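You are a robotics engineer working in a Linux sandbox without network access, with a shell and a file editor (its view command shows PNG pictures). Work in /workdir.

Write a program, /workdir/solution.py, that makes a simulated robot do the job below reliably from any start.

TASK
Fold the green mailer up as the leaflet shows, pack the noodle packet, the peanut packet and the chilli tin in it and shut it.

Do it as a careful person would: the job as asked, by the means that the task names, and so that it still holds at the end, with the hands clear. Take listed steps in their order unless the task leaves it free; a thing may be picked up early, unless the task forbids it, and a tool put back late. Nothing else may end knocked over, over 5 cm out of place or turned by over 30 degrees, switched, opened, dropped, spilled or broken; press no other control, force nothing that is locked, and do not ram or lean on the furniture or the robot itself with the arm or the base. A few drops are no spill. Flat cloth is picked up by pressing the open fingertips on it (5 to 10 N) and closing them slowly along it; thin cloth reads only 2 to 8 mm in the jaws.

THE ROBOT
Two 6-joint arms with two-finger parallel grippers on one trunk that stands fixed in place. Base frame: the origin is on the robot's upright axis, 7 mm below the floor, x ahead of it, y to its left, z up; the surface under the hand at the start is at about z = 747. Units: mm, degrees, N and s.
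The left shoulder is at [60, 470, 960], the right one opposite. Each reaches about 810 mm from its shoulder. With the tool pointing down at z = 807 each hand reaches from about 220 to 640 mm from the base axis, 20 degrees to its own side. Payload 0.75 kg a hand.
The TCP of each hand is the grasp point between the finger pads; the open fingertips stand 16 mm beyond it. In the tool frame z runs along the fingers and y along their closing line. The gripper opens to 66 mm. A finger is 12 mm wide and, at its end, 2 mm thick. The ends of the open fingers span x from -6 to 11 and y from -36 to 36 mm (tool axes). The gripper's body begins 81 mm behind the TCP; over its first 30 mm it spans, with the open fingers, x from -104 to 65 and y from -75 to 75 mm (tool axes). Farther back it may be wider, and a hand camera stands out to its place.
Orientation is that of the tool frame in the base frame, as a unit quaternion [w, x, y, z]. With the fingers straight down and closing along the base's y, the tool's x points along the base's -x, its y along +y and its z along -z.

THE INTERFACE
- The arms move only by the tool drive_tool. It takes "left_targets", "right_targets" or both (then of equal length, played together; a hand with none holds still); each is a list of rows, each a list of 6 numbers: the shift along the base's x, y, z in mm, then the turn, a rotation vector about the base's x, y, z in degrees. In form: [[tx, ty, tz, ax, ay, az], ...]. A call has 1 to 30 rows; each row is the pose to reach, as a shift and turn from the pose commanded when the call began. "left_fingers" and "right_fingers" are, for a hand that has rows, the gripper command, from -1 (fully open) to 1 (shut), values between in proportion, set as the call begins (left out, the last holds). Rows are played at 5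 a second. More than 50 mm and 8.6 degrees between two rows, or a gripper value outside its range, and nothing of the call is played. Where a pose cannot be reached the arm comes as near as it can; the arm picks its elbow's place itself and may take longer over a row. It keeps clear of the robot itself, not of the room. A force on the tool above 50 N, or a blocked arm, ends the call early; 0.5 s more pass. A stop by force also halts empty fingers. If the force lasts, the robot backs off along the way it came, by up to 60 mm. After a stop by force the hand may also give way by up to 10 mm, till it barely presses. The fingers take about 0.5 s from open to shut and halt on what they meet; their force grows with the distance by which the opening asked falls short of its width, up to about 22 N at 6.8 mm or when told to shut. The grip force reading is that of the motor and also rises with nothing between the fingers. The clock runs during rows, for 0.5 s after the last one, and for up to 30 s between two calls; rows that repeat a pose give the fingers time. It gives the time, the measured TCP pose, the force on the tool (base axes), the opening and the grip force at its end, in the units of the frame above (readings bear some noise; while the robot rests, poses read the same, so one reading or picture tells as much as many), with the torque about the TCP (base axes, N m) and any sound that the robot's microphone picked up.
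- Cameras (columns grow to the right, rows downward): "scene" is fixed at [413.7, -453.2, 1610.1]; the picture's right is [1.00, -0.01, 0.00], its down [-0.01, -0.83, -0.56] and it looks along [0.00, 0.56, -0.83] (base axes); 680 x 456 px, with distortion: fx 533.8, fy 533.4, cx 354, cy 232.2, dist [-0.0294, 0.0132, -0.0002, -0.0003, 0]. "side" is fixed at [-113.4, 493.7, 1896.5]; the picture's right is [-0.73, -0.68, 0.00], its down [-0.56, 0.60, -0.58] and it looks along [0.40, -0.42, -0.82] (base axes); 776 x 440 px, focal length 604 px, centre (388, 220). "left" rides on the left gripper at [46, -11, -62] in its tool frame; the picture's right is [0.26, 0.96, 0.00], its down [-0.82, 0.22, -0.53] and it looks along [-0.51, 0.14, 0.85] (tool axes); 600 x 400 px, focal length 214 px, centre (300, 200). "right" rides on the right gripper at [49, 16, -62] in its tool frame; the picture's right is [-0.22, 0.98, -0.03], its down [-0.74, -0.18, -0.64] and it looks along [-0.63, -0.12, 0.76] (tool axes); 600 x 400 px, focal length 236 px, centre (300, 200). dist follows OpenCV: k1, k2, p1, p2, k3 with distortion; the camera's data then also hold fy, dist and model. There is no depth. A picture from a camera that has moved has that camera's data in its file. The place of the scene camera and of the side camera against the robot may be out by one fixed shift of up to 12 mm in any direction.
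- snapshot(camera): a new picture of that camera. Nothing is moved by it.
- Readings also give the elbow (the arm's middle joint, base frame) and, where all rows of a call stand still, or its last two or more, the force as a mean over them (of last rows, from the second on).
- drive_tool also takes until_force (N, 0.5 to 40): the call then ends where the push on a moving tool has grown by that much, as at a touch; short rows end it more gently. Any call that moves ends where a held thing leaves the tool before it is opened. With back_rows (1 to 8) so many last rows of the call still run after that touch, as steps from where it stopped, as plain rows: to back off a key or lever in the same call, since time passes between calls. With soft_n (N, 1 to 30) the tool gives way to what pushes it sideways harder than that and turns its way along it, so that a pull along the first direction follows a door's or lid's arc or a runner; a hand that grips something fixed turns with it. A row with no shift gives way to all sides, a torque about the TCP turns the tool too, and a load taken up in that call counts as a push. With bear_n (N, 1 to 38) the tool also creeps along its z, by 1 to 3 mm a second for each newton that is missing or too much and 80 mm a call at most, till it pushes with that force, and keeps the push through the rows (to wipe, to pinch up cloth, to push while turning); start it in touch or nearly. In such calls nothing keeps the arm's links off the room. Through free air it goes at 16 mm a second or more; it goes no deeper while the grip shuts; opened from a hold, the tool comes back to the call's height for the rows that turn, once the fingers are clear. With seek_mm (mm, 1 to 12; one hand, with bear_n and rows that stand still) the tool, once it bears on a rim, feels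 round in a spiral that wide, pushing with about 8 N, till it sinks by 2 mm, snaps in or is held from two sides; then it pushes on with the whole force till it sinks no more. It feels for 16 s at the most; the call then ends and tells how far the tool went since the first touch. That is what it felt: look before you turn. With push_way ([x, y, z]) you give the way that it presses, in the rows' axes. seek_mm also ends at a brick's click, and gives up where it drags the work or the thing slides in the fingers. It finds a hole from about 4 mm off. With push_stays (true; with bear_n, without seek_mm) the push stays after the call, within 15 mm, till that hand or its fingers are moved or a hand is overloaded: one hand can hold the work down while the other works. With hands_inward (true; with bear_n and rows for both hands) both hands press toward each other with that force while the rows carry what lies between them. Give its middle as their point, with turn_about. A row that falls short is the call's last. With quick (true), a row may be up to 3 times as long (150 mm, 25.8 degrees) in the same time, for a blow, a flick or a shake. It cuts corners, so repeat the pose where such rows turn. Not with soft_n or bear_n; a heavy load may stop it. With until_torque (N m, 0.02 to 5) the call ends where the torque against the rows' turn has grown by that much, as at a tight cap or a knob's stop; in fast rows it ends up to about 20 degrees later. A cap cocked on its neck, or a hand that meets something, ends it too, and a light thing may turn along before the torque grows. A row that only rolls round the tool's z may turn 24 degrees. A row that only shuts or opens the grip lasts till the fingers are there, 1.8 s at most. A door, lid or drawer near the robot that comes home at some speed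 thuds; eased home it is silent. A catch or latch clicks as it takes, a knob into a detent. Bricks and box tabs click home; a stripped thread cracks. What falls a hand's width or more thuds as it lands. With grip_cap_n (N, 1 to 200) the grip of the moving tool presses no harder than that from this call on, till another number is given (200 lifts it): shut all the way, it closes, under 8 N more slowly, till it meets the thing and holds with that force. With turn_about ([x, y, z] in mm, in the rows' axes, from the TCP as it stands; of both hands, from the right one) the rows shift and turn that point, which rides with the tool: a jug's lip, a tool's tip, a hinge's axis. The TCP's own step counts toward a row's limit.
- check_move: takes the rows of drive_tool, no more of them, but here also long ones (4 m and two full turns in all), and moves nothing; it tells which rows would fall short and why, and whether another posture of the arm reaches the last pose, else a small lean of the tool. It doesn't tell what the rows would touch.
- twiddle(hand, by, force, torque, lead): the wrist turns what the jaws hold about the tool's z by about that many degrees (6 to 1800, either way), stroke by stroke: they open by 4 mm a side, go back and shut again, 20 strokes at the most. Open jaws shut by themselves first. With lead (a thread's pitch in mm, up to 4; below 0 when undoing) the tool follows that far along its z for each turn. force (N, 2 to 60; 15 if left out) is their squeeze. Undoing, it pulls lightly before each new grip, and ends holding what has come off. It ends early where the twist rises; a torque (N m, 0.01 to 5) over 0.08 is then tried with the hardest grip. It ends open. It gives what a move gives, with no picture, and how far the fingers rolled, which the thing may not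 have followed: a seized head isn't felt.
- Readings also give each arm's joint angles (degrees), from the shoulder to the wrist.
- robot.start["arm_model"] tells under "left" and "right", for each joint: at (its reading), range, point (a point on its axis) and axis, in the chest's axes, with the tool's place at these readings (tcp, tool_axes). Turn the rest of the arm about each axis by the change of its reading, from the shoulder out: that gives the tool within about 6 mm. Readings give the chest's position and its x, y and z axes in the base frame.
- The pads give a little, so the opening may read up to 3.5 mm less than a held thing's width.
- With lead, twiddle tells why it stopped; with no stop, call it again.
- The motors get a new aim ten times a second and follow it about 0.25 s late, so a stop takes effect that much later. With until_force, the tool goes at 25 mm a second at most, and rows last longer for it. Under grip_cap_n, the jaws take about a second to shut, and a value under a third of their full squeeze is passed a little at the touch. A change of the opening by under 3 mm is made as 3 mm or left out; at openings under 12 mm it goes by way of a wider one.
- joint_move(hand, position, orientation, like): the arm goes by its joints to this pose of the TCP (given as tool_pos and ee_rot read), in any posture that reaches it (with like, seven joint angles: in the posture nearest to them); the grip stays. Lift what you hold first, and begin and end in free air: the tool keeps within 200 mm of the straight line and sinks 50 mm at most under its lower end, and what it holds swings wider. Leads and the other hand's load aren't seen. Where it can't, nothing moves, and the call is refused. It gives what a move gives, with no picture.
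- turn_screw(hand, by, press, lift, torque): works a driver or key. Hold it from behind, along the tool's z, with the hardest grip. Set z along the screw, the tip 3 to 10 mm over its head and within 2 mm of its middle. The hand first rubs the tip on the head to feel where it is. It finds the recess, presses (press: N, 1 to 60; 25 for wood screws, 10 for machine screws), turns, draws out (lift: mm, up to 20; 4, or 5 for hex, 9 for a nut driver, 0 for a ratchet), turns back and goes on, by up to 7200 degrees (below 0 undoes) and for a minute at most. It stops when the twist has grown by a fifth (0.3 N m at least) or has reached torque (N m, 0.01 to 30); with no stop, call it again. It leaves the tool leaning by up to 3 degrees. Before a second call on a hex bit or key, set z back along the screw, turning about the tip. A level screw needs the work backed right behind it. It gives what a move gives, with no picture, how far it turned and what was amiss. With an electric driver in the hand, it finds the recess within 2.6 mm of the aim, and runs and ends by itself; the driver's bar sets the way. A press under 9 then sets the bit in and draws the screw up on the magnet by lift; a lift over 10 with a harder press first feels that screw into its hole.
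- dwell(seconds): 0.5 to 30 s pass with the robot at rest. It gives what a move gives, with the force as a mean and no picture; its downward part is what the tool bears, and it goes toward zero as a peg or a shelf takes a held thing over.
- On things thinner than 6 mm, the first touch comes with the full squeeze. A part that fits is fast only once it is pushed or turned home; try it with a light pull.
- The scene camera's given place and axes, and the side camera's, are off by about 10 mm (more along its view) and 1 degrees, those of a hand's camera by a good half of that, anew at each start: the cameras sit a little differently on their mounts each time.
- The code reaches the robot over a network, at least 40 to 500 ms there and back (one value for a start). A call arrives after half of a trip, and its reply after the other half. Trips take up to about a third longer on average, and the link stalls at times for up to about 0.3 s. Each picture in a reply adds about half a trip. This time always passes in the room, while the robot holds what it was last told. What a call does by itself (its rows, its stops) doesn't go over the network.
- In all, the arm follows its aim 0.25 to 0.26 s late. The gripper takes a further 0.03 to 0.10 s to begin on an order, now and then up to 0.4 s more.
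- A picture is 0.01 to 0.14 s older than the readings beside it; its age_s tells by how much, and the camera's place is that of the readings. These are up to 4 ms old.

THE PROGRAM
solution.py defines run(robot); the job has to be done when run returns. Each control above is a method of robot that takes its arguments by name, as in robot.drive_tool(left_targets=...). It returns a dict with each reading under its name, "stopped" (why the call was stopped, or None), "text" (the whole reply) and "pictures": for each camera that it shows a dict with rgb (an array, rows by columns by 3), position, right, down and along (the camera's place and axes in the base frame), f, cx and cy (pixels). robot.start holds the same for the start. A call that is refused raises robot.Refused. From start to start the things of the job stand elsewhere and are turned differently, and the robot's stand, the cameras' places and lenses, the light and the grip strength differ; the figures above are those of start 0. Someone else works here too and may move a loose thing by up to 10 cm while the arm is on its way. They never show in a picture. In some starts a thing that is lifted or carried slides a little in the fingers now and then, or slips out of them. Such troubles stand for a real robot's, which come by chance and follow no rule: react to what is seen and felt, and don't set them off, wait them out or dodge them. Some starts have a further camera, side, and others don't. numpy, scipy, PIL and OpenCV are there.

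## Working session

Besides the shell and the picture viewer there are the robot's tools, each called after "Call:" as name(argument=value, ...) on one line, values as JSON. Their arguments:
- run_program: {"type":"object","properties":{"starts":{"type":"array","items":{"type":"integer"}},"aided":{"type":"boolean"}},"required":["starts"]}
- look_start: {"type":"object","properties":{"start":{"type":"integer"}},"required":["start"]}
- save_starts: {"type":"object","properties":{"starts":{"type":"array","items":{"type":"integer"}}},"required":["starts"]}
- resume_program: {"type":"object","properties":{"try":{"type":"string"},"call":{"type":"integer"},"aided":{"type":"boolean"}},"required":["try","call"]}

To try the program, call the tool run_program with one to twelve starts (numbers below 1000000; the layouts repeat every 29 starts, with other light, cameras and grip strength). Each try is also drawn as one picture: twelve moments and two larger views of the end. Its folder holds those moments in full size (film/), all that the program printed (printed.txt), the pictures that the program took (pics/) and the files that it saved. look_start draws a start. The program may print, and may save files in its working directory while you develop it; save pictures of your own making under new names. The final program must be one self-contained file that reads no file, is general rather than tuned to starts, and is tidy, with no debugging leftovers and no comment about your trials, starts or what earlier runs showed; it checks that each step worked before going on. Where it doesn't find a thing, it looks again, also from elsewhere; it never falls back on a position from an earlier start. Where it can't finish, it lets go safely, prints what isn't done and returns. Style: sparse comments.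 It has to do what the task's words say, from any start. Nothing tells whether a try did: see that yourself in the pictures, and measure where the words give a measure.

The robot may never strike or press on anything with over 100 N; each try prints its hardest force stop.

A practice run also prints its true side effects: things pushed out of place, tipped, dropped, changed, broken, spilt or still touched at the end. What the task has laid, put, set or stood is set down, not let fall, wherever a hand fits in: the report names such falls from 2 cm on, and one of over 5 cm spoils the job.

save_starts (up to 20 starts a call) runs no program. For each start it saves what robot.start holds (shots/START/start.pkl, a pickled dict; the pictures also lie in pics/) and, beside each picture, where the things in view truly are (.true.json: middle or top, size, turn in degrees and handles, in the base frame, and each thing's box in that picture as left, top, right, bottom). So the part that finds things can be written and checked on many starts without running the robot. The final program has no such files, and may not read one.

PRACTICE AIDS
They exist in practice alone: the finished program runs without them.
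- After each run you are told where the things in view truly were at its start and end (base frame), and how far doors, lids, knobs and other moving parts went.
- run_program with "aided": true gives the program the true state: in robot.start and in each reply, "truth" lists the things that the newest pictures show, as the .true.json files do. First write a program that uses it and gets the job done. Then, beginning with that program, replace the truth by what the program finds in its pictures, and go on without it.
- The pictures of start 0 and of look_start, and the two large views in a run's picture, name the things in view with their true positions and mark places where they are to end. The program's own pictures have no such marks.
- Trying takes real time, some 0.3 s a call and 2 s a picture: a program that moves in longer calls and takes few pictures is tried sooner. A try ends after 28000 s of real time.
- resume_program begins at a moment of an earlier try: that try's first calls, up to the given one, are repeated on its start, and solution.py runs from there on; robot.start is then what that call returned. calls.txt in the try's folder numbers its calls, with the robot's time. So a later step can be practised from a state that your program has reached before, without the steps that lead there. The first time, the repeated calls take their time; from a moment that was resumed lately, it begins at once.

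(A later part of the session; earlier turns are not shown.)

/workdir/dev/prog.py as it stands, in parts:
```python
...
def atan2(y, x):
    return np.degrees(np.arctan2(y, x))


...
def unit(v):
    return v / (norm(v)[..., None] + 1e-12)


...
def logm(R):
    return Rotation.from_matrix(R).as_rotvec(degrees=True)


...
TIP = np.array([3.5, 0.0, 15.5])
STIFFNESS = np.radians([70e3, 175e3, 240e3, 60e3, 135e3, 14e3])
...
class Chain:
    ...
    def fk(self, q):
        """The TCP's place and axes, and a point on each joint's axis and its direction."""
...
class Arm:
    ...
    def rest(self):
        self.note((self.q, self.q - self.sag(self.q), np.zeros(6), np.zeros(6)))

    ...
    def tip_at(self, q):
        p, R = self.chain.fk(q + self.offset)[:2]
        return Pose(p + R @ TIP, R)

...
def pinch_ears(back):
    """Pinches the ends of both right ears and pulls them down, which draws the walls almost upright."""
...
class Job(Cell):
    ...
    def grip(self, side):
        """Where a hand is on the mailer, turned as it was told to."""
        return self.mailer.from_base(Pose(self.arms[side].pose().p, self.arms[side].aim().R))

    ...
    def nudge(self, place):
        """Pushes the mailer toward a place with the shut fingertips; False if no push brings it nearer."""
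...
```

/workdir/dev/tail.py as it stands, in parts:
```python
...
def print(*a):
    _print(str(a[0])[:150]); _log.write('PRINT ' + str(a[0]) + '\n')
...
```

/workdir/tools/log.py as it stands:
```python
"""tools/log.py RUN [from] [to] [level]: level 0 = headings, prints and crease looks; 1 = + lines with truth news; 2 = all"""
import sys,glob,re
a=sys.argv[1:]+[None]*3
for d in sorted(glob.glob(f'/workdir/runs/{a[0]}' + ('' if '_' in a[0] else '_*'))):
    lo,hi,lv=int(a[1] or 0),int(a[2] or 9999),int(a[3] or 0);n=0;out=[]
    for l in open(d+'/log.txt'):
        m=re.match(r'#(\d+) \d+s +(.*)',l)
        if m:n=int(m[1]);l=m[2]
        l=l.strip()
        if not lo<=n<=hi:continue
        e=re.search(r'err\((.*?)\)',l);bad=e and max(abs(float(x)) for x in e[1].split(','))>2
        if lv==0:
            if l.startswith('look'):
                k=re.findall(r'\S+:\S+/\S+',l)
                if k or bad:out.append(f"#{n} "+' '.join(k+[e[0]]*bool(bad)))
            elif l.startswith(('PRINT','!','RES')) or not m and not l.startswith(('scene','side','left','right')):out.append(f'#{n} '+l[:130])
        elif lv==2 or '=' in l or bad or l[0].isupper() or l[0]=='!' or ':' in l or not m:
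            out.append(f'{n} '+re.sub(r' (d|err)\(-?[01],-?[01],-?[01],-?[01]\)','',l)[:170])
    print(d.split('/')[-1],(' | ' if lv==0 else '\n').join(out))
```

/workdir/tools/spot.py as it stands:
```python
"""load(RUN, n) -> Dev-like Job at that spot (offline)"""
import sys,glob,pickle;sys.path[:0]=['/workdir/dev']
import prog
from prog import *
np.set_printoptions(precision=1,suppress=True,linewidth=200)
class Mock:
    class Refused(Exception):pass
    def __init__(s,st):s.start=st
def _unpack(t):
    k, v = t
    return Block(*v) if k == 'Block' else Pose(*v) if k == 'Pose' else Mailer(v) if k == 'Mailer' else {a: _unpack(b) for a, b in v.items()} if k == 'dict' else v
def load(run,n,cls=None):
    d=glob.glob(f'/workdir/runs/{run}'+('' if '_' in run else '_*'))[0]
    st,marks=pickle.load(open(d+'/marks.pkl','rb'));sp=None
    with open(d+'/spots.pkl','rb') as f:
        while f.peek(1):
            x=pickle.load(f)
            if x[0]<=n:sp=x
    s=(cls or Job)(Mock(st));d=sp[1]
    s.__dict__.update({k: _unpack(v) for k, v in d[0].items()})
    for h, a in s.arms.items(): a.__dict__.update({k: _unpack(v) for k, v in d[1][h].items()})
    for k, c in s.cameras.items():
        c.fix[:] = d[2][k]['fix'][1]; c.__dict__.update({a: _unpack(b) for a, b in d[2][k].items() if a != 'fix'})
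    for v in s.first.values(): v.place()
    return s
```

```bash
cd /workdir && cat > /tmp/a.py <<'E'
import sys;sys.path[:0]=['/workdir/tools']
from spot import *
np.set_printoptions(precision=2,suppress=True,linewidth=200)
class P(Job):
    def park(s,h):pass
    def travel(s,h,q):s.arms[h].q=q;s.arms[h].rest()
    def play(s,paths,w=None,cap=None):
        (h,path),=paths.items();a=s.arms[h];T=np.array([a.tip_at(q).p for q,_ in path])
        for i in range(8,min(len(path)-1,22),2):
            q=path[i][0];p,R,points,axes=a.chain.fk(q);lever=np.cross(axes,p+R@TIP-points);C=np.radians((lever.T/STIFFNESS)@lever);way=unit(T[i+1]-T[i])
            print(i+1,T[i].round(),q.round(),'way',way,'Cz',C[2],'dig %.2f'%(C[2]@way/C[2,2]))
        raise Stuck
for run,n,pl in (('140_start22',58,[303,-216,731,-6]),('140_start22',51,[303,-216,731,-6])):
    j=load(run,n,P);print(run,j.mailer.state[:4])
    with suppress(Stuck):j.nudge(np.array(pl,float))
E
python3 /tmp/a.py; python3 tools/log.py 140_start13 49 226 1 | grep -v spot | cut -c1-130 | grep -B2 -A1 "!  st\|lost" | grep -v PRINT
```

```text
140_start22 [ 278.88 -238.62  730.83  -31.57]
9 [ 484. -460.  742.] [  3.  35. 101.  -2.  42.  -1.] way [-0. -0. -1.] Cz [0.93 0.04 1.26] dig -1.00
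11 [ 481. -449.  731.] [  4.  36. 102.  -2.  40.   0.] way [0.33 0.94 0.  ] Cz [0.95 0.06 1.24] dig 0.30
13 [ 491. -419.  731.] [ 8. 38. 98. -2. 42. -0.] way [0.25 0.97 0.  ] Cz [0.96 0.13 1.31] dig 0.28
15 [ 499. -387.  731.] [12. 39. 95. -2. 44. -1.] way [ 0.18  0.98 -0.  ] Cz [0.97 0.2  1.39] dig 0.27
17 [ 500. -379.  731.] [13. 40. 94. -2. 44. -2.] way [ 0.4  -0.88  0.26] Cz [0.97 0.21 1.4 ] dig 0.40
19 [ 505. -390.  751.] [12. 37. 93. -2. 47. -3.] way [-0. -0.  1.] Cz [0.94 0.18 1.44] dig 1.00
21 [ 505. -390.  784.] [12. 33. 93. -2. 51. -3.] way [-0. -0.  1.] Cz [0.86 0.16 1.47] dig 1.00
140_start22 [ 311.74 -181.97  730.83  -48.05]
9 [366.  -7. 742.] [57. 56. 58. -2. 64. 89.] way [-0. -0. -1.] Cz [0.6  0.93 2.15] dig -1.00
11 [358. -14. 731.] [58. 55. 63. -2. 60. 89.] way [-0.96 -0.29  0.  ] Cz [0.61 0.96 2.06] dig -0.42
13 [327. -25. 731.] [60. 50. 73. -2. 55. 86.] way [-0.92 -0.38  0.  ] Cz [0.56 0.96 1.88] dig -0.47
15 [298. -38. 731.] [62. 46. 82. -2. 51. 82.] way [-0.88 -0.47  0.  ] Cz [0.51 0.95 1.7 ] dig -0.53
17 [270. -53. 731.] [64. 42. 90. -2. 46. 79.] way [-0.84 -0.55  0.  ] Cz [0.45 0.93 1.52] dig -0.59
19 [260. -60. 731.] [65. 40. 93. -2. 45. 77.] way [0.48 0.84 0.26] Cz [0.43 0.92 1.45] dig 0.94
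21 [265. -50. 751.] [65. 39. 90. -2. 49. 77.] way [-0. -0.  1.] Cz [0.42 0.89 1.54] dig 1.00
98 r(186,-188,73) e(-1,-1,-2) L(2,1,-2) w28 Rwing=21
103 r(152,-71,30) e(4,-12,-3) L(-2,3,2) w66 Rwing=27
104 !  stopped in row 23 (left hand): the force on the tool passed its limit at 50 N (the readings are from after the stop); the c
105 r(57,-114,117) e(1,1,-2) L(-3,-2,5) w66 M=361,-199,745,0,0 back=62 Rwing=25
106 !  stopped in row 2 (left hand): the force on the tool passed its limit at 50 N (the readings are from after the stop); the co
107 go1 r(45,-169,294) e(0,0,-1) L(1,0,0) w66 M=360,-201,745,-2,0 back=23 lid=-1
--
188 r(-78,28,47) e(0,-2,-0) L(9,3,-2) w56 front=39
189 r(-68,28,52) e(-16,-2,-1) L(31,14,-23) w66 F40 front=45
190 !  stopped in row 5 (right hand): the force on the tool passed its limit at 53 N (the readings are from after the stop); the c
--
200 r(-91,28,2) e(0,-2,-2) L(-2,0,-1) w66 front=22
202 r(-76,27,44) e(2,-3,-3) L(-2,-2,7) w22 M=439,-190,749,14,2 front=58 Louter=2
203 r(-88,26,97) e(1,0,-0) L(1,1,2) w66 M=439,-191,746,14,0 front=26 Louter=-0
208 look (438,-193,746,13) front:25/26 back:72/76
211 !  stopped in row 6 (left hand): the force on the tool passed its limit at 50 N (the readings are from after the stop); the co
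```

```bash
cd /workdir && for s in 0 1 3 5 7 10 11 12 13 15; do echo -n "$s: "; grep -o " [lr]([^)]*) e([^)]*) L([^)]*) w[0-9]* F[0-9]*" runs/140_start$s/log.txt | awk '{f=substr($5,2); if (f>=38) printf "%s%s%s ", substr($1,1,1), $3, $5}' | cut -c1-330; echo; done; python3 tools/log.py 140_start13 90 104 2 | grep " l(" | cut -c1-120;  python3 tools/log.py 140_start13 208 212 2 | cut -c1-120
```

```text
0: lL(3,-3,-33)F39 lL(1,-2,-30)F39 

1: lL(-2,4,-25)F40 lL(-2,4,-27)F40 lL(-2,2,-28)F39 

3: lL(2,-1,-29)F39 lL(-1,2,-28)F39 lL(2,-2,-30)F39 

5: lL(-1,2,-26)F43 lL(1,-4,-28)F43 lL(-1,2,-29)F42 lL(-3,5,-24)F43 

7: lL(1,-1,-29)F41 lL(5,-4,-32)F42 lL(2,-1,-30)F40 lL(0,0,-28)F38 lL(-1,1,-28)F40 lL(0,0,-30)F41 

10: lL(2,-2,-32)F40 lL(4,-6,-25)F44 lL(-1,1,-30)F41 

11: lL(-2,4,-25)F41 lL(-1,2,-29)F38 

12: lL(-1,3,-26)F41 lL(-1,3,-26)F41 lL(0,0,-29)F39 

13: lL(-5,7,-25)F42 lL(-1,2,-25)F45 lL(-3,5,-24)F42 lL(0,0,-29)F42 lL(-1,3,-24)F41 rL(31,14,-23)F40 lL(1,-2,-27)F46 lL(2,-2,-29)F38 

15: lL(2,-3,-30)F43 lL(-1,1,-28)F42 rL(2,4,-27)F38 rL(2,3,-31)F46 

93 go2 l(-22,65,29) e(-3,-1,-2) L(2,-2,0) w60
94 l(-19,65,8) e(0,-1,3) L(0,1,1) w60
95 l(-18,65,6) e(0,0,-2) L(-2,4,-13) w60
96 l(-18,65,6) e(0,0,-0) L(-1,2,-25) w60 F45
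140_start13 208 look (438,-193,746,13) front:25/26 back:72/76
209 go1 r(-109,31,64) e(-1,1,0) L(1,1,-6) w66
210 r(-109,29,14) e(0,-1,0) L(-1,0,-4) w34
211 !  stopped in row 6 (left hand): the force on the tool passed its limit at 50 N (the readings are from after the sto
211 r(-83,32,35) e(0,0,0) L(0,0,0) w34
211 PRINT folding the front: stopped in row 6 (left hand): the force on the tool passed its limit at 50 N (the readings 
212 r(-95,31,86) e(-1,-1,-2) L(-7,-4,8) w66 M=441,-191,746,14,0 front=26
```

```bash
cd /workdir && python3 tools/log.py 140_start5 215 420 1 | grep -v "^[0-9]* look" | cut -c1-135 | head -70
```

```text
140_start5 215 r(-52,-150,46) e(0,0,-0) L(-1,1,-1) w48 Rfe=93
216 go1 r(32,-163,223) e(0,0,-0) L(-2,-1,2) w48 front=81
219 CREASE left back ear
224 r(6,-87,5) e(-3,3,-0) L(-4,-4,3) w2 M=380,-233,749,4,0 Rbe=94 back=85
230 PLACE (349,-234,749,26)
234 r(4,-86,5) e(0,1,-1) L(-8,-1,-10) w2 M=361,-220,749,17,0 Rbe=87 Rfe=85
238 PRINT folding the left back ear: the right hand does not reach [ 394. -315.  753.]
244 PLACE (342,-242,749,24)
246 r(2,-91,5) e(-2,-1,-2) L(-1,0,-15) w2 M=348,-237,749,19,0
252 r(5,-93,5) e(0,0,-0) L(-7,0,-12) w2 M=347,-239,749,21,0
270 r(5,-91,5) e(0,1,-1) L(-11,-1,-10) w2 M=345,-239,749,23,0
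277 l(80,124,15) e(1,2,2) L(0,1,-4) w0 Lbe=1
279 l(23,64,15) e(-4,0,2) L(0,3,0) w0 Lbe=135
280 l(35,163,24) e(1,-2,-2) L(1,-11,-2) w0 Lbe=76
284 CREASE left front ear
284 PLACE (388,-234,749,4)
286 r(4,-89,5) e(0,0,-0) L(-2,-1,-15) w3 M=361,-236,749,22,0 Rfe=90
292 r(5,-92,5) e(-1,1,-1) L(-6,-2,-15) w2 M=390,-233,749,3,0 Rbe=90 Rfe=93
298 l(-90,115,12) e(-4,-2,3) L(1,-2,2) w0 Lfe=-1
299 l(-25,66,18) e(4,2,3) L(-1,0,-3) w0 Lfe=133
300 l(-33,165,26) e(2,0,-1) L(0,0,3) w0 Lfe=73
304 CREASE left back ear
304 PLACE (383,-233,749,35)
306 r(6,-92,5) e(0,0,-0) L(-3,0,-14) w2 M=404,-221,749,21,0 Rbe=92 Rfe=90
312 r(7,-89,5) e(0,-1,-1) L(-24,4,-4) w2 M=384,-227,749,35,0 Rbe=89 Rfe=85
318 l(53,76,48) e(-3,2,3) L(-2,-31,-15) w40 Lbe=123
319 l(62,74,47) e(6,0,2) L(-2,-17,-7) w5 Lbe=172
320 l(51,149,47) e(-1,-1,1) L(0,4,3) w48 Lbe=92
325 CREASE left front ear
325 PLACE (412,-223,749,19)
327 r(5,-88,5) e(0,0,-0) L(-1,0,-15) w2 M=395,-227,749,31,0 Rfe=88
333 r(8,-91,5) e(0,0,-1) L(-27,-2,-5) w2 M=413,-224,749,21,0 Rbe=92 back=83 Rfe=94
334 r(8,-91,5) e(0,0,-0) L(-3,0,-23) w2 front=79
339 r(8,-87,5) e(0,0,-1) L(6,0,-18) w2 M=418,-221,749,17,0 Rbe=95
345 r(6,-86,5) e(-1,-1,-1) L(17,1,-22) w2 M=416,-219,749,17,0
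357 r(6,-86,5) e(-1,-1,-1) L(-22,-1,-7) w2 M=415,-217,749,18,0 Rbe=92 Rfe=91
369 l(-56,75,49) e(2,1,4) L(2,-17,-7) w40 front=73 Lfe=121
370 !  stopped in row 9 (right hand): the force on the tool passed its limit at 50 N (the readings are from after the stop); the comman
370 PRINT folding the left front ear: stopped in row 9 (right hand): the force on the tool passed its limit at 50 N (the readings are f
371 l(-64,117,66) e(0,1,-5) L(-1,7,4) w66 Lfe=88
377 PLACE (389,-230,749,11)
379 r(7,-91,5) e(-1,-1,-1) L(4,1,-18) w2 M=394,-227,749,9,0 Rbe=89 Rfe=88
385 l(-57,75,49) e(1,1,4) L(2,-8,-4) w40 front=76 Lfe=124
386 !  stopped in row 12 (right hand): the force on the tool passed its limit at 50 N (the readings are from after the stop); the comma
386 PRINT folding the left front ear: stopped in row 12 (right hand): the force on the tool passed its limit at 50 N (the readings are 
387 l(-58,116,67) e(-2,0,-5) L(-1,5,3) w66 front=84 Lfe=94
395 l(-53,75,48) e(2,1,2) L(0,-1,0) w40 front=78 Lfe=123
396 !  stopped in row 11 (right hand): the force on the tool passed its limit at 50 N (the readings are from after the stop); the comma
396 PRINT folding the left front ear: stopped in row 11 (right hand): the force on the tool passed its limit at 50 N (the readings are 
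397 l(-56,118,66) e(0,2,-4) L(2,-8,-2) w66 M=398,-228,749,9,0 front=84 Lfe=97
405 l(-54,74,48) e(1,0,3) L(1,-4,-4) w40 front=78 Lfe=124
406 l(-56,73,47) e(0,-1,2) L(2,-7,-1) w5 front=87 Lfe=172
407 l(-51,148,45) e(1,-2,-0) L(-5,15,9) w48 front=81 Lfe=100
411 STEP 4 locking the left side
413 r(-25,-120,83) e(-1,0,-1) L(-2,-1,5) w28 M=398,-226,749,9,0 back=81
```

```bash
cd /workdir; cat > /tmp/a.py <<'E'
import sys;sys.path[:0]=['/workdir/tools']
from spot import *
from dry import why
np.set_printoptions(precision=0,suppress=True,linewidth=200)
for n in (229,237,276,297,317,368,384,404,428,435):
    j=load('140_start5',n);a=j.arms['right'];print(n,j.mailer.state[:4],a.q,a.q_aim,j.arms['left'].q, 'gripR',logm(j.grip('right').R@pinch_ears(80)[-1].poses[-1].R.T),'F%.0f'%a.felt)
print({k:(b.middle,b.half,round(atan2(b.R[1,0],b.R[0,0]))) for k,b in j.blocks.items()})
E
python3 /tmp/a.py; python3 tools/log.py 140_start5 411 445 1 | cut -c1-135
```

```text
229 [ 378. -235.  749.    4.] [ 33.  20. 137. -94.  14. 120.] [ 33.  20. 137. -93.  14. 119.] [ 54.  57.  60.  37.  33. -53.] gripR [-0.  0. -0.] F31
237 [ 349. -234.  749.   26.] [  28.   19.  138. -142.    5.  144.] [  28.   19.  138. -141.    4.  143.] [  4. -12. 120.   3.  73.   4.] gripR [-1.  1. -0.] F27
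276 [ 343. -241.  749.   23.] [  25.   18.  141. -172.    6.  161.] [  25.   18.  141. -172.    5.  161.] [ 55.  42.  95. -66.  -9.  50.] gripR [-4.  1. 12.] F31
297 [ 389. -235.  749.    3.] [ 34.  22. 133. -76.  19. 105.] [ 34.  22. 133. -75.  19. 104.] [ 61.  41.  83.  63.  25. -72.] gripR [-4.  1. -3.] F28
317 [ 383. -228.  749.   34.] [ 21.  24. 128. -94.  -8.  70.] [ 21.  24. 128. -97.  -8.  72.] [ 63.  46. 104.  12. -42.   1.] gripR [-4. -0. 12.] F27
368 [ 413. -220.  749.   18.] [ 26.  25. 127. -85.   5.  84.] [ 27.  24. 127. -81.   5.  80.] [ 63.  47. 103.  -3. -41.  -9.] gripR [-4. -0.  8.] F27
384 [ 394. -229.  749.    9.] [ 29.  21. 134. -99.   9. 107.] [  29.   21.  134. -100.    9.  108.] [ 58.  47. 102. -22. -42.   1.] gripR [-4. -0.  9.] F28
404 [ 397. -230.  749.    8.] [  29.   22.  134. -102.   10.  110.] [  29.   22.  134. -102.    9.  111.] [ 56.  47. 101. -28. -43.   9.] gripR [-4. -1.  9.] F27
428 [ 399. -231.  749.    9.] [ 29.  22. 132. -90.  10. 109.] [ 30.  22. 132. -88.  10. 107.] [ 68.   6. 104.  27.  22.  56.] gripR [-0.  0.  0.] F29
435 [ 328. -214.  749.    6.] [  38.   17.  145. -116.   13.  137.] [  38.   17.  145. -116.   13.  137.] [ 68.   6. 104.  27.  22.  56.] gripR [-0.  0.  9.] F14
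{'platform': (array([-117,    0,  809]), array([300, 700,  30]), 0), 'mast': (array([-100,    0, 1300]), array([190, 150, 500]), 0), 'leaflet': (array([ 781., -316.,  852.]), array([ 60, 205, 155]), -12), 'board': (array([470.,  64., 747.]), array([164.,  74.,   8.]), -16), 'chilli tin': (array([570.,  60., 765.]), array([24., 24.,  9.]), 0), 'peanut packet': (array([462.,  90., 765.]), array([32., 22.,  9.]), 36), 'noodle packet': (array([352.,  72., 765.]), array([46., 21.,  9.]), 123)}
140_start5 411 look (397,-230,749,9) Lfe:89/100
411 STEP 4 locking the left side
413 r(-25,-120,83) e(-1,0,-1) L(-2,-1,5) w28 M=398,-226,749,9,0 back=81
422 r(9,-90,5) e(0,0,0) L(-20,-5,11) w2 M=400,-229,749,9,0 Rbe=93 back=84 Rfe=92
427 PLACE (331,-212,749,-20)
427 PLACE (328,-214,749,6)
429 r(9,-92,4) e(-1,-1,-1) L(-4,-2,-14) w2 M=345,-209,749,-2,0 Rbe=86 Rfe=84 noodle=352,76,764,-57,0 peanut=461,95,763,-144,0
435 r(7,-94,5) e(0,0,-1) L(0,0,-20) w2 M=329,-213,749,7,0
441 PRINT locking the left side: the right hand does not reach [ 345. -308.  753.]
```

```bash
cd /workdir && cat src/6_job.py
```

```text
# ---------------------------------------------------------------- the job

ROOM = 14


def apart(a, b):
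    return norm((a - b) * [1, 1, 0, 2.5])


def placed(points, places):
    return points @ rot(Z, -places[..., 3]) + places[..., None, :3]


def sketches(tasks):
    """For each hand and its moves: the hand, a few poses and the jaws' opening."""
    return [(side, key_poses(moves), 54 if moves[0].width is None else moves[0].width) for side, moves in tasks]


class Job(Cell):
    """One hand always holds the mailer while the other folds."""

    holder = None
    force = 0
    push = np.zeros(6)
    keep_clear = []

    def act(self, side, move):
        """Plays one move, while a hand that presses the blank down leans against its push."""
        arm, other = self.arms[side], self.arms[OTHER[side]]
        poses, hold = [arm.aim()], other.aim()
        for pose in move.poses:
            pose = self.mailer.to_base(pose)
            poses += between(poses[-1], pose, min(move.step, 12 / max(0.1, unit(poses[-1].p - pose.p)[2])), 7)
        paths = {side: arm.follow(poses[1:])}
        if self.holder == other.side and other.width > 25:
            shares = [(-0.5 * pose.push[:3] * [1, 1, 0], pose.p - hold.p) for pose in poses[1:]]
            paths[other.side] = [(other.q_aim, self.push + np.r_[f, np.cross(lever, f) * Z]) for f, lever in shares]
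        self.play(paths, {} if move.width is None else {side: move.width}, move.cap)
        if arm.width < move.least:
            raise Stuck("the fingers lost their hold")
        if norm(arm.pose().p - poses[-1].p) > 25:
            raise Stuck(f"the {side} hand was held off its way")

    def give_way(self, side, points, sizes=0):
        """Parks an idle arm that is near the points."""
        middles, radii = self.arms[side].balls(self.arms[side].q)
        if self.holder != side and (np.min(norm(points[..., None, :] - middles) - radii, -1) - sizes).min() < 12:
            self.park(side)

    def approach(self, side, moves):
        """Goes to where the moves begin, with the wrist in the posture that suits them all."""
        arm = self.arms[side]
        q, room = arm.ease(*self.mailer.to_base(key_poses(moves))[:2])
        q = q[np.argmax(np.minimum(room, 15) - norm(q[:, 0] - arm.q) / 100)]
        self.give_way(OTHER[side], *arm.balls(q))
        self.travel(side, q[0])

    def perform(self, side, moves, later=()):
        self.approach(side, [*moves, *later])
        if not self.holder or not self.arms[self.holder].push.any():
            self.renew_hold()
            self.look()
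        self.play_all(side, moves)

    def renew_hold(self):
        if self.holder:
            self.bear(self.holder, self.force)
            self.push = self.arms[self.holder].push

    def grip(self, side):
        """Where a hand is on the mailer, turned as it was told to."""
        return self.mailer.from_base(Pose(self.arms[side].pose().p, self.arms[side].aim().R))

    def shift(self, side, ways, width=None, down=0):
        """Moves a hand from where it is, without turning it."""
        p, R, _ = self.grip(side)
        self.act(side, Move([touch(p + way, R, 0, -k * Z) for way, k in zip(ways, np.resize(down, len(ways)))], width))

    def bear(self, side, force):
        """Presses a hand down in stages and short of the force stop, which counts the joints' friction in."""
        now = -self.arms[side].push[2]
        goal = min(force, now + 15, max(10, now + 41 - self.arms[side].felt))
        self.shift(side, np.zeros((4, 3)), down=np.linspace(now, goal, 5)[1:])
        if now + 15 == goal < force:
            self.bear(side, force)

    def let_go(self, side):
        self.bear(side, 0)
        if self.arms[side].pinches():
            self.act(side, release(side, self.grip(side)))
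        else:
            self.shift(side, [25 * Z])
        if self.holder == side:
            self.holder = None

    def hold(self, side, moves, force):
        """Takes hold of the mailer, and only then frees the other hand."""
        def miss():
            return norm((self.grip(side).p - moves[-1].poses[-1].p) * [1, 1, 2])

        if moves and (self.holder != side or miss() > 10):
            if self.holder == side:
                self.let_go(side)
            self.perform(side, moves)
        elif self.holder == side and self.force == force:
            return
        self.bear(side, force)
        if self.holder == OTHER[side]:
            self.let_go(self.holder)
        self.holder, self.force, self.push = side, force, self.arms[side].push
        self.look()
        if moves and miss() > 14:
            raise Stuck(f"the {side} hand has no good hold")

    def strain(self, places, side, keys, width):
        """By place of the mailer, how much a hand lacks of room to its limits, to things and to the table's edge."""
        arm = self.arms[side]
        q, room = arm.ease(placed(keys.p, places), rot(Z, places[..., 3:]) @ keys.R)
        middles, radii = arm.balls(q[0], width)
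        distances = [block.distance(middles) for block in self.blocks.values()]
        distances.append(PLATFORM.distance(arm.balls(q[0] - arm.offset, width)[0]))  # as the robot itself reckons
        gaps = [room.max(0)] + [(distance - radii).min((-1, -2)) for distance in distances]
        over = np.where(middles[..., 2] < self.mailer["z"] + 10, self.overhang(middles), 0).max((-1, -2))
        return np.sum(np.clip([*(ROOM - np.array(gaps)), over], 0, None) ** 4, 0)

    def card_gap(self, places):
        edges = placed(self.mailer.local().cloud()[-len(EDGE_POINT) // 2::2], places)
        blocks = [*self.blocks.values(), self.blocks["board"]._replace(half=self.blocks["board"].half + 25 * Z)]
        gaps = [block.distance(edges) for block in blocks] + [norm(edges[..., :2] - p) - 65 for p in self.keep_clear]
        return np.min(gaps, (0, -1))

    def hardship(self, places, tasks):
        over = self.overhang(placed(PANELS["base"].outline, places)).max(-1)
        own = np.sum(np.clip([over, 2 * (9 - self.card_gap(places))], 0, None) ** 4, 0)
        return np.sqrt(own + sum(self.strain(places, *task) for task in tasks)) / 10

    def least_hardship(self, tasks):
        return self.hardship(self.best_place(tasks), tasks)

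    def best_place(self, tasks, later=()):
        """The place for the mailer that leaves the hands most room."""
        now = self.mailer.state[:4]

        def cost(places):
            total = self.hardship(places, tasks) + apart(places, now) / 150
            if self.pinched():
                p, R, _ = self.grip(self.holder)
                way, keys = np.linspace(now, places, 5)[1:], Pose(np.array([p, p - 45 * R[:, 2]]), np.array([R, R]))
                total += np.sqrt(self.strain(way, self.holder, keys, 9)).max(0) / 25
                total += 3 * (min(5, self.card_gap(now)) - self.card_gap(np.linspace(now, places, 8)[1:-1]).min(0)).clip(0)
            return total + sum(np.minimum(self.strain(places, *task) ** 0.25, 30) for task in later) / 6

        return breed(cost, now, [80, 80, 0, 30], self.rng)

    def pushes(self):
        """Ways of a fingertip against the free edges that lie on the table, and where they take the mailer."""
        local = self.mailer.local()
        (R, t), card = local.frames(), local.cloud()
        points, tree = turned(R[EDGE_PANEL], EDGE_POINT) + t[EDGE_PANEL], cKDTree(card * [1, 1, 0.3])
        free = (points[:, 2] < 1) & (tree.query(points + 16 * EDGE_OUT)[0] > 14)
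        for along in (-16, 16):
            free &= tree.query(points + along * EDGE_ALONG - 3 * EDGE_OUT)[0] < 6.5
        points, inward = points[free][::2], -EDGE_OUT[free][::2]
        middle = card.mean(0) * [1, 1, 0]
        spin = np.cross(points - middle, inward) / np.mean(norm(card[card[:, 2] < 1] - middle) ** 2)
        pace = 4 / norm(inward + np.cross(spin, points - middle))[:, None]
        places = [np.tile(self.mailer.state[:4], (len(points), 1))]
        for _ in range(30):
            shift = turned(rot(Z, places[-1][:, 3]), inward - np.cross(spin, middle))
            places.append(places[-1] + np.c_[shift, np.degrees(spin[:, 2])] * pace)
        return points, inward, np.stack(places, 1)

    def nudge(self, place):
        """Pushes the mailer toward a place with the shut fingertips; False if no push brings it nearer."""
        points, inward, places = self.pushes()
        gaps = self.card_gap(places)
        cost = apart(places, place) + 3 * np.maximum.accumulate((np.minimum(gaps[:, :1], 6) - gaps).clip(0), 1)
        gauges = {side: self.gauge(side) for side in SIGN}
        for i, k in zip(*np.unravel_index(np.argsort(cost, None), cost.shape)):
            if cost[i, k] > cost[i, 0] * 0.95 - 1:
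                return False
            stage, gap, up = np.array([(0, 15, 70), (0, 15, 0), *[(n, 4, 0) for n in (*range(0, k, 4), k, k)],
                                       (k, 15, 3), (k, 15, 70)]).T
            turns = rot(Z, places[i, stage, 3])
            way = turned(turns, points[i] - np.outer(gap, inward[i]) + np.outer(up, Z)) + places[i, stage, :3]
            for side in sorted(SIGN, key=lambda s: -SIGN[s] * (points[i, 1] - 60)):
                outward = atan2(*(way[0] - self.arms[side].chain.shoulder)[1::-1]) - self.mailer["yaw"]
                R = np.array([turns @ ori(outward, *angles) for angles in product((0, -20, 20, 36, -36), (0, 90, -90))])
                q, room = self.arms[side].ease(way, R)
                for wrist, n in np.argwhere(room > 6):
                    if self.arms[side].digs(q[wrist, n, 1], turns[0] @ inward[i]):
                        continue
                    gap = gauges[side](q[wrist, n], 0)[1]
                    if gap[..., 3:].min() > 4 and gap[:3, :, 2].min() > 10 and self.overhang(way).max() < 0:
                        if gap[..., 1].min() < 100 or self.arms[OTHER[side]].pose().p[2] < place[2] + 150:
                            self.park(OTHER[side])
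                        self.travel(side, q[wrist, n, 0])
                        forces = (1.5 * turns @ inward[i] - 3.5 * Z) * (up == 0)[:, None]
                        poses = [self.mailer.from_base(touch(*pose, 0, f)) for *pose, f in zip(way, R[n], forces)]
                        self.act(side, Move(poses[:1] * 3 + poses, 0, step=18))
                        self.mailer.state[:4] = places[i, k]
                        return True

    def carry(self, place, sides):
        """Slides the mailer to a place by the wall that a hand pinches; the other hand may ride along."""
        now = self.mailer.state[:4]
        way = np.array([now, *np.linspace(now, place, int(apart(place, now) / 14) + 2)])
        if len(sides) == 1:
            self.give_way(OTHER[self.holder], placed(self.mailer.local().cloud(), way))
        grips = {side: touch(*self.grip(side)[:2], 0, -Z) for side in sides}
        self.play({side: self.arms[side].follow([Mailer(k).to_base(grip) for k in way]) for side, grip in grips.items()})
        self.mailer.state[:4] = place
        self.renew_hold()

    def pinched(self):
        return self.holder and self.arms[self.holder].pinches()

    def handle(self):
        """How the right hand can pinch the mailer as it is now, if at all."""
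        mailer = self.mailer
        if mailer["right top"] > 70:
            return mailer["lid"] < 20 and pinch_wall("right")
        if mailer["back"] > 8:
            return mailer["back"] > 34 and pinch_lid(mailer["back"])
        return mailer["right wing"] > 14 and pinch_wing(mailer["right wing"])

    def make_room(self, *tasks, later=(), both=False):
        """Moves the mailer to where the hands can do the tasks, and if possible the later ones too."""
        tasks, later, now, handle = sketches(tasks), sketches(later), self.mailer.state[:4], self.handle()
        if self.hardship(now, tasks) < 4:
            return
        if not self.pinched() and handle and self.strain(now, "right", key_poses(handle), 44) < 12 ** 4:
            if self.hardship(now, tasks) < self.least_hardship(tasks) + 3:
                return
            self.hold("right", handle, 1)
        place = self.best_place(tasks, later)
        for count in range(12):
            if self.hardship(now, tasks) < self.hardship(place, tasks) + 3 + count or apart(now, place) < 5:
                return
            if self.pinched():
                self.carry(place, SIGN if both else [self.holder])
            else:
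                if self.holder:
                    self.let_go(self.holder)
                if not self.nudge(place):
                    return
            self.look()

    def back_off(self, side):
        """Frees a hand after a mishap, and renews the other's hold."""
        with suppress(Stuck):
            self.shift(side, [-45 * self.grip(side).R[:, 2] + 10 * Z], 66)
        if self.holder == side:
            self.holder = None
        with suppress(Stuck):
            self.renew_hold()

    def clear_hands(self):
        for side in sorted(SIGN, key=lambda s: s == self.holder):
            with suppress(Stuck):
                if self.arms[side].pose().p[2] < self.mailer["z"] + 150:
                    self.let_go(side)
            with suppress(Stuck):
                self.park(side)

    def review(self, side, *creases):
        """Looks at the creases with one hand drawn back or, if that is not enough, with both out of the way."""
        try:
            self.step_back(side)
            self.look(*creases)
        except Stuck:
            self.clear_hands()
            self.step_back(OTHER[side])
            self.look(*creases)

    def crease(self, fold, later=()):
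        """Repeats a fold till its crease stays folded."""
        name, side, moves, hold, expected, least = fold
        for _ in range(4):
            try:
                if self.holder != hold.side and hold.moves(self.mailer)[-1].width == 0:
                    self.make_room(hold.task(self.mailer))
                    self.hold(*hold.task(self.mailer), hold.force)
                self.make_room(*fold.tasks(self.mailer), later=later)
                self.hold(*hold.task(self.mailer), hold.force)
                self.perform(side, moves(self.mailer))
                self.mailer[name] = expected
                self.mailer["lid"] *= name != "tuck"
            except Stuck as mishap:
                print(f"folding the {name}: {mishap}")
                self.back_off(side)
            self.review(side, name)
            if self.mailer[name] >= least:
                return
        raise Stuck(f"the {name} does not stay folded")

    def creases(self, folds, ahead=()):
        for i, fold in enumerate(folds):
            mailer, later = Mailer(self.mailer.state), []
            for before, coming in zip([*folds, *ahead][i:i + 3], [*folds, *ahead][i + 1:]):
                mailer[before.name] = before.expected
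                later += coming.tasks(mailer)
            self.crease(fold, later)

    def play_all(self, side, moves):
        for move in moves:
            self.act(side, move)

    def scoop(self, side, later):
        """Gets a finger under a flat side while the holding hand tips the mailer."""
        beside, under = under_side(side)
        self.perform(side, [beside], later)
        tipped = tip_up(self.holder, self.grip(self.holder))
        self.act(self.holder, Move(tipped))
        try:
            self.act(side, under)
        finally:
            self.act(self.holder, Move(tipped[::-1]))
            self.renew_hold()
        self.mailer[side + " outer"] = 28
        self.look(side + " outer")
        if self.mailer[side + " outer"] < 12:
            raise Stuck("the side does not lie on the finger")

    def roll_side(self, side):
        """Rolls a side wall over the ears and pinches it shut."""
        mailer, other = self.mailer, OTHER[side]
        bent = mailer[side + " top"] + mailer[side + " inner"] > 50
        lift = raise_bent_side(side) if bent else under_side(side) + raise_side(side)
        finish = finish_roll(side) + seat_tabs(side)
        if self.holder == other and side == "left" and (self.grip(other).p[0] < 5.5 or abs(mailer["back"] - 86) > 4):
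            self.let_go(other)
            self.look()
        if side == "left" or self.holder != other:
            hold = HOLD_EARS if side == "left" else HOLD_LEFT
            self.hold(*hold.task(mailer), hold.force)
        tipping = (other, [Move(tip_up(other, self.grip(other)), 9)])
        ahead = finish
        if self.least_hardship(sketches([(side, lift + finish), tipping])) > 10:
            # The mailer can come nearer to this arm only once the side is off the table.
            ahead = [Move([Pose(pose.p + 90 * SIGN[side] * V, pose.R) for pose in move.poses]) for move in finish]
        self.make_room((side, lift + ahead), tipping)
        if bent:
            self.perform(side, lift, ahead)
        else:
            self.scoop(side, lift + ahead)
            self.play_all(side, raise_side(side))
        mailer.fold(side, {"outer": 90, "top": 67, "inner": 12, "back ear": 90, "front ear": 90})
        self.make_room((side, finish), (other, [Move([self.grip(other)], 9)]), both=True)
        self.play_all(side, finish_roll(side))
        for _ in range(3):
            if self.arms[side].width > 12:
                self.play_all(side, squeeze_side(side))
        if self.arms[side].width > 12:
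            raise Stuck("the wall does not close")
        mailer.fold(side, {"top": 81, "inner": 99})
        mailer["back"] = mailer["front"] = 86 if side == "left" else 89

    def seat(self, side):
        for move in seat_tabs(side):
            if self.clicks < 2:
                self.act(side, move)
        self.bear(side, 0)
        self.shift(side, [0 * Z] * 2, 26)
        self.look()
        if self.clicks < 2:
            self.play_all(side, press_top(side))
        if self.clicks < 2:
            raise Stuck("the tabs did not click")
        self.play_all(side, regrip(side))

    def lock(self, side):
        self.clicks = 0
        for _ in range(4):
            try:
                self.roll_side(side)
                self.seat(side)
                self.hold(side, None, 12)
            except Stuck as mishap:
                print(f"locking the {side} side: {mishap}")
                self.back_off(side)
            if self.clicks >= 2:
                return
            self.mailer.fold(side, {part: 0.61 * max(0, self.mailer[f"{side} {part}"] - 15) for part in ("outer", "top", "inner")})
            self.clear_hands()
            self.review(side, side + " outer", side + " top", side + " inner")
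        raise Stuck(f"the {side} side does not lock")

    def best_grasp(self, good, block):
        """The grasp with room for arm and fingers that leans most nearly as the hand will in the mailer."""
        arm, gauge, berth = self.arms["left"], self.gauge("left"), BERTHS[good.name]
        ease, last = np.array([9, 20, 7, 9, 2.5]), arm.postures(*self.mailer.to_base(berth)[:2])

        def grasp(turn, lean, tilt, along, across):
            frame = block.R @ rot(Z, turn)
            offset = np.stack([along, across, np.abs(tilt) / 6 - 2], -1)
            return Pose(block.middle + turned(frame, offset), frame @ rot(X, tilt) @ ori(0, lean, 0))

        def cost(x):
            p, R, _ = pose = grasp(*x.T)
            q, room = arm.ease(np.stack([p, p + 75 * Z, poised(pose)], 1), np.stack([R] * 3, 1))
            lack = np.c_[10 - room.max(0), 6 - gauge(q[0], 2 * block.half[1] + 14)[1][..., 1:].min((1, 2))]
            off = np.c_[((x[:, 0] + 90) % 180 - 90) * (good is not TIN), x[:, 1:] - level[1:]]
            swing = norm(q[room.argmax(0), range(len(x)), :1] - last).min(1)
            return norm(lack.clip(0) / 2.5) ** 2 + norm(off / ease) ** 2 + swing / 150

        level = np.array([0, -np.degrees(np.arcsin(berth.R[2, 0])), 0, 0, 0])
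        spread = np.r_[60, ease[1:]] if good is TIN else ease
        found = np.array([breed(cost, level + [turn, 0, 0, 0, 0], spread, self.rng) for turn in (0, 180)])
        return grasp(*found[cost(found).argmin()])

    def fetch(self, good):
        """Takes a good, after a last look from just above it, and sets it down in the mailer."""
        arm, planned = self.arms["left"], self.blocks.pop(good.name)
        grasp, width = self.best_grasp(good, planned), 2 * planned.half[1]
        self.approach("left", pick_up(self.mailer.from_base(grasp), width))
        self.spot(self.view("left"), good, planned.middle, norm(planned.half) + 16, 0.42)
        seen = self.blocks.pop(good.name, None)
        if not seen or norm(seen.middle - planned.middle) > 14 or abs(seen.R[:, 0] @ planned.R[:, 1]) > sin(9):
            raise Stuck("it is no longer where it was")
        grasp = Pose(grasp.p + seen.middle - planned.middle, grasp.R)
        self.play_all("left", pick_up(self.mailer.from_base(grasp), width))
        held, arm.carried = arm.width, np.array([(TIP[0] + k * (planned.half[0] - 20), 0, TIP[2], 26) for k in (-1, 1)])
        try:
            self.perform("left", set_down(BERTHS[good.name], held))
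        except Stuck:
            if abs(arm.width - held) < 4:
                put_back = set_down(self.mailer.from_base(grasp), held)
                self.approach("left", put_back)
                self.play_all("left", put_back)
            raise
        finally:
            arm.carried = arm.carried[:0]

    def stow(self, goods):
        """Gets the first of the goods into the mailer, also after it was moved or has slipped."""
        good = goods[0]
        for attempt in range(6):
            self.shift("left", [0 * Z], 66)
            self.seek([good], goods)
            self.look()
            if attempt and self.mailer.holds(self.blocks[good.name].middle):
                return self.blocks.pop(good.name)
            try:
                return self.fetch(good)
            except Stuck as mishap:
                print(f"packing the {good.name}: {mishap}")
                self.shift("left", [0 * Z, 0 * Z, 60 * Z], max(self.arms["left"].width + 10, 30))
        raise Stuck(f"the {good.name} does not get into the mailer")

    def pack(self):
        self.keep_clear = [self.blocks[good.name].middle[:2] for good in GOODS]
        self.make_room(*[("left", set_down(berth)) for berth in BERTHS.values()], HOLD_RIGHT.task(self.mailer))
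        self.keep_clear = []
        self.let_go("right")
        self.park("right")
        for k in range(len(GOODS)):
            self.stow(GOODS[k:])

    def tucked_in(self):
        return self.mailer.local().holds(on_tuck(self.mailer["lid"], self.mailer["tuck"], [-6, 0, 45])[0])

    def shut(self):
        """Shuts the lid till it is felt to be level with the rim and seen to stay down."""
        mailer = self.mailer
        for _ in range(4):
            level = False
            if not self.tucked_in() and (mailer["lid"] > 13 or mailer["tuck"] < 40):
                self.crease(FLAPS[1]._replace(hold=HOLD_RIM))
            try:
                self.make_room(("right", shut_lid(0, 59)), HOLD_RIM.task(mailer))
                self.hold(*HOLD_RIM.task(mailer), HOLD_RIM.force)
                self.perform("right", press_lid() if self.tucked_in() else shut_lid(mailer["lid"], mailer["tuck"]))
                level = abs(self.grip("right").p[2] - WALL) < 7
                mailer["lid"] = mailer["tuck"] = 90
                self.shift("right", [10 * Z, 100 * Z])
            except Stuck as mishap:
                print(f"shutting the lid: {mishap}")
                self.back_off("right")
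            self.review("right", "lid", "tuck")
            if level and mailer["lid"] > 76 and self.tucked_in():
                return
        raise Stuck("the lid does not stay shut")

    def steps(self):
        return [("finding the things", self.calibrate),
                ("raising the back wall", lambda: self.creases(WALLS[:3], WALLS[3:] + EARS)),
                ("raising the front wall", lambda: self.creases(WALLS[3:], EARS)),
                ("folding the ears in", lambda: self.creases(EARS)),
                ("locking the left side", lambda: self.lock("left")),
                ("locking the right side", lambda: self.lock("right")),
                ("packing the goods", self.pack),
                ("folding the lid's flaps", lambda: self.creases(FLAPS)),
                ("shutting the lid", self.shut)]


def run(robot):
    job = Job(robot)
    steps = job.steps()
    try:
        while steps:
            steps[0][1]()
            steps.pop(0)
    except Stuck as reason:
        print(f"Stopped: {reason}. Not done: {', '.join(name for name, _ in steps)}.")
    if job.mailer:
        job.clear_hands()
```

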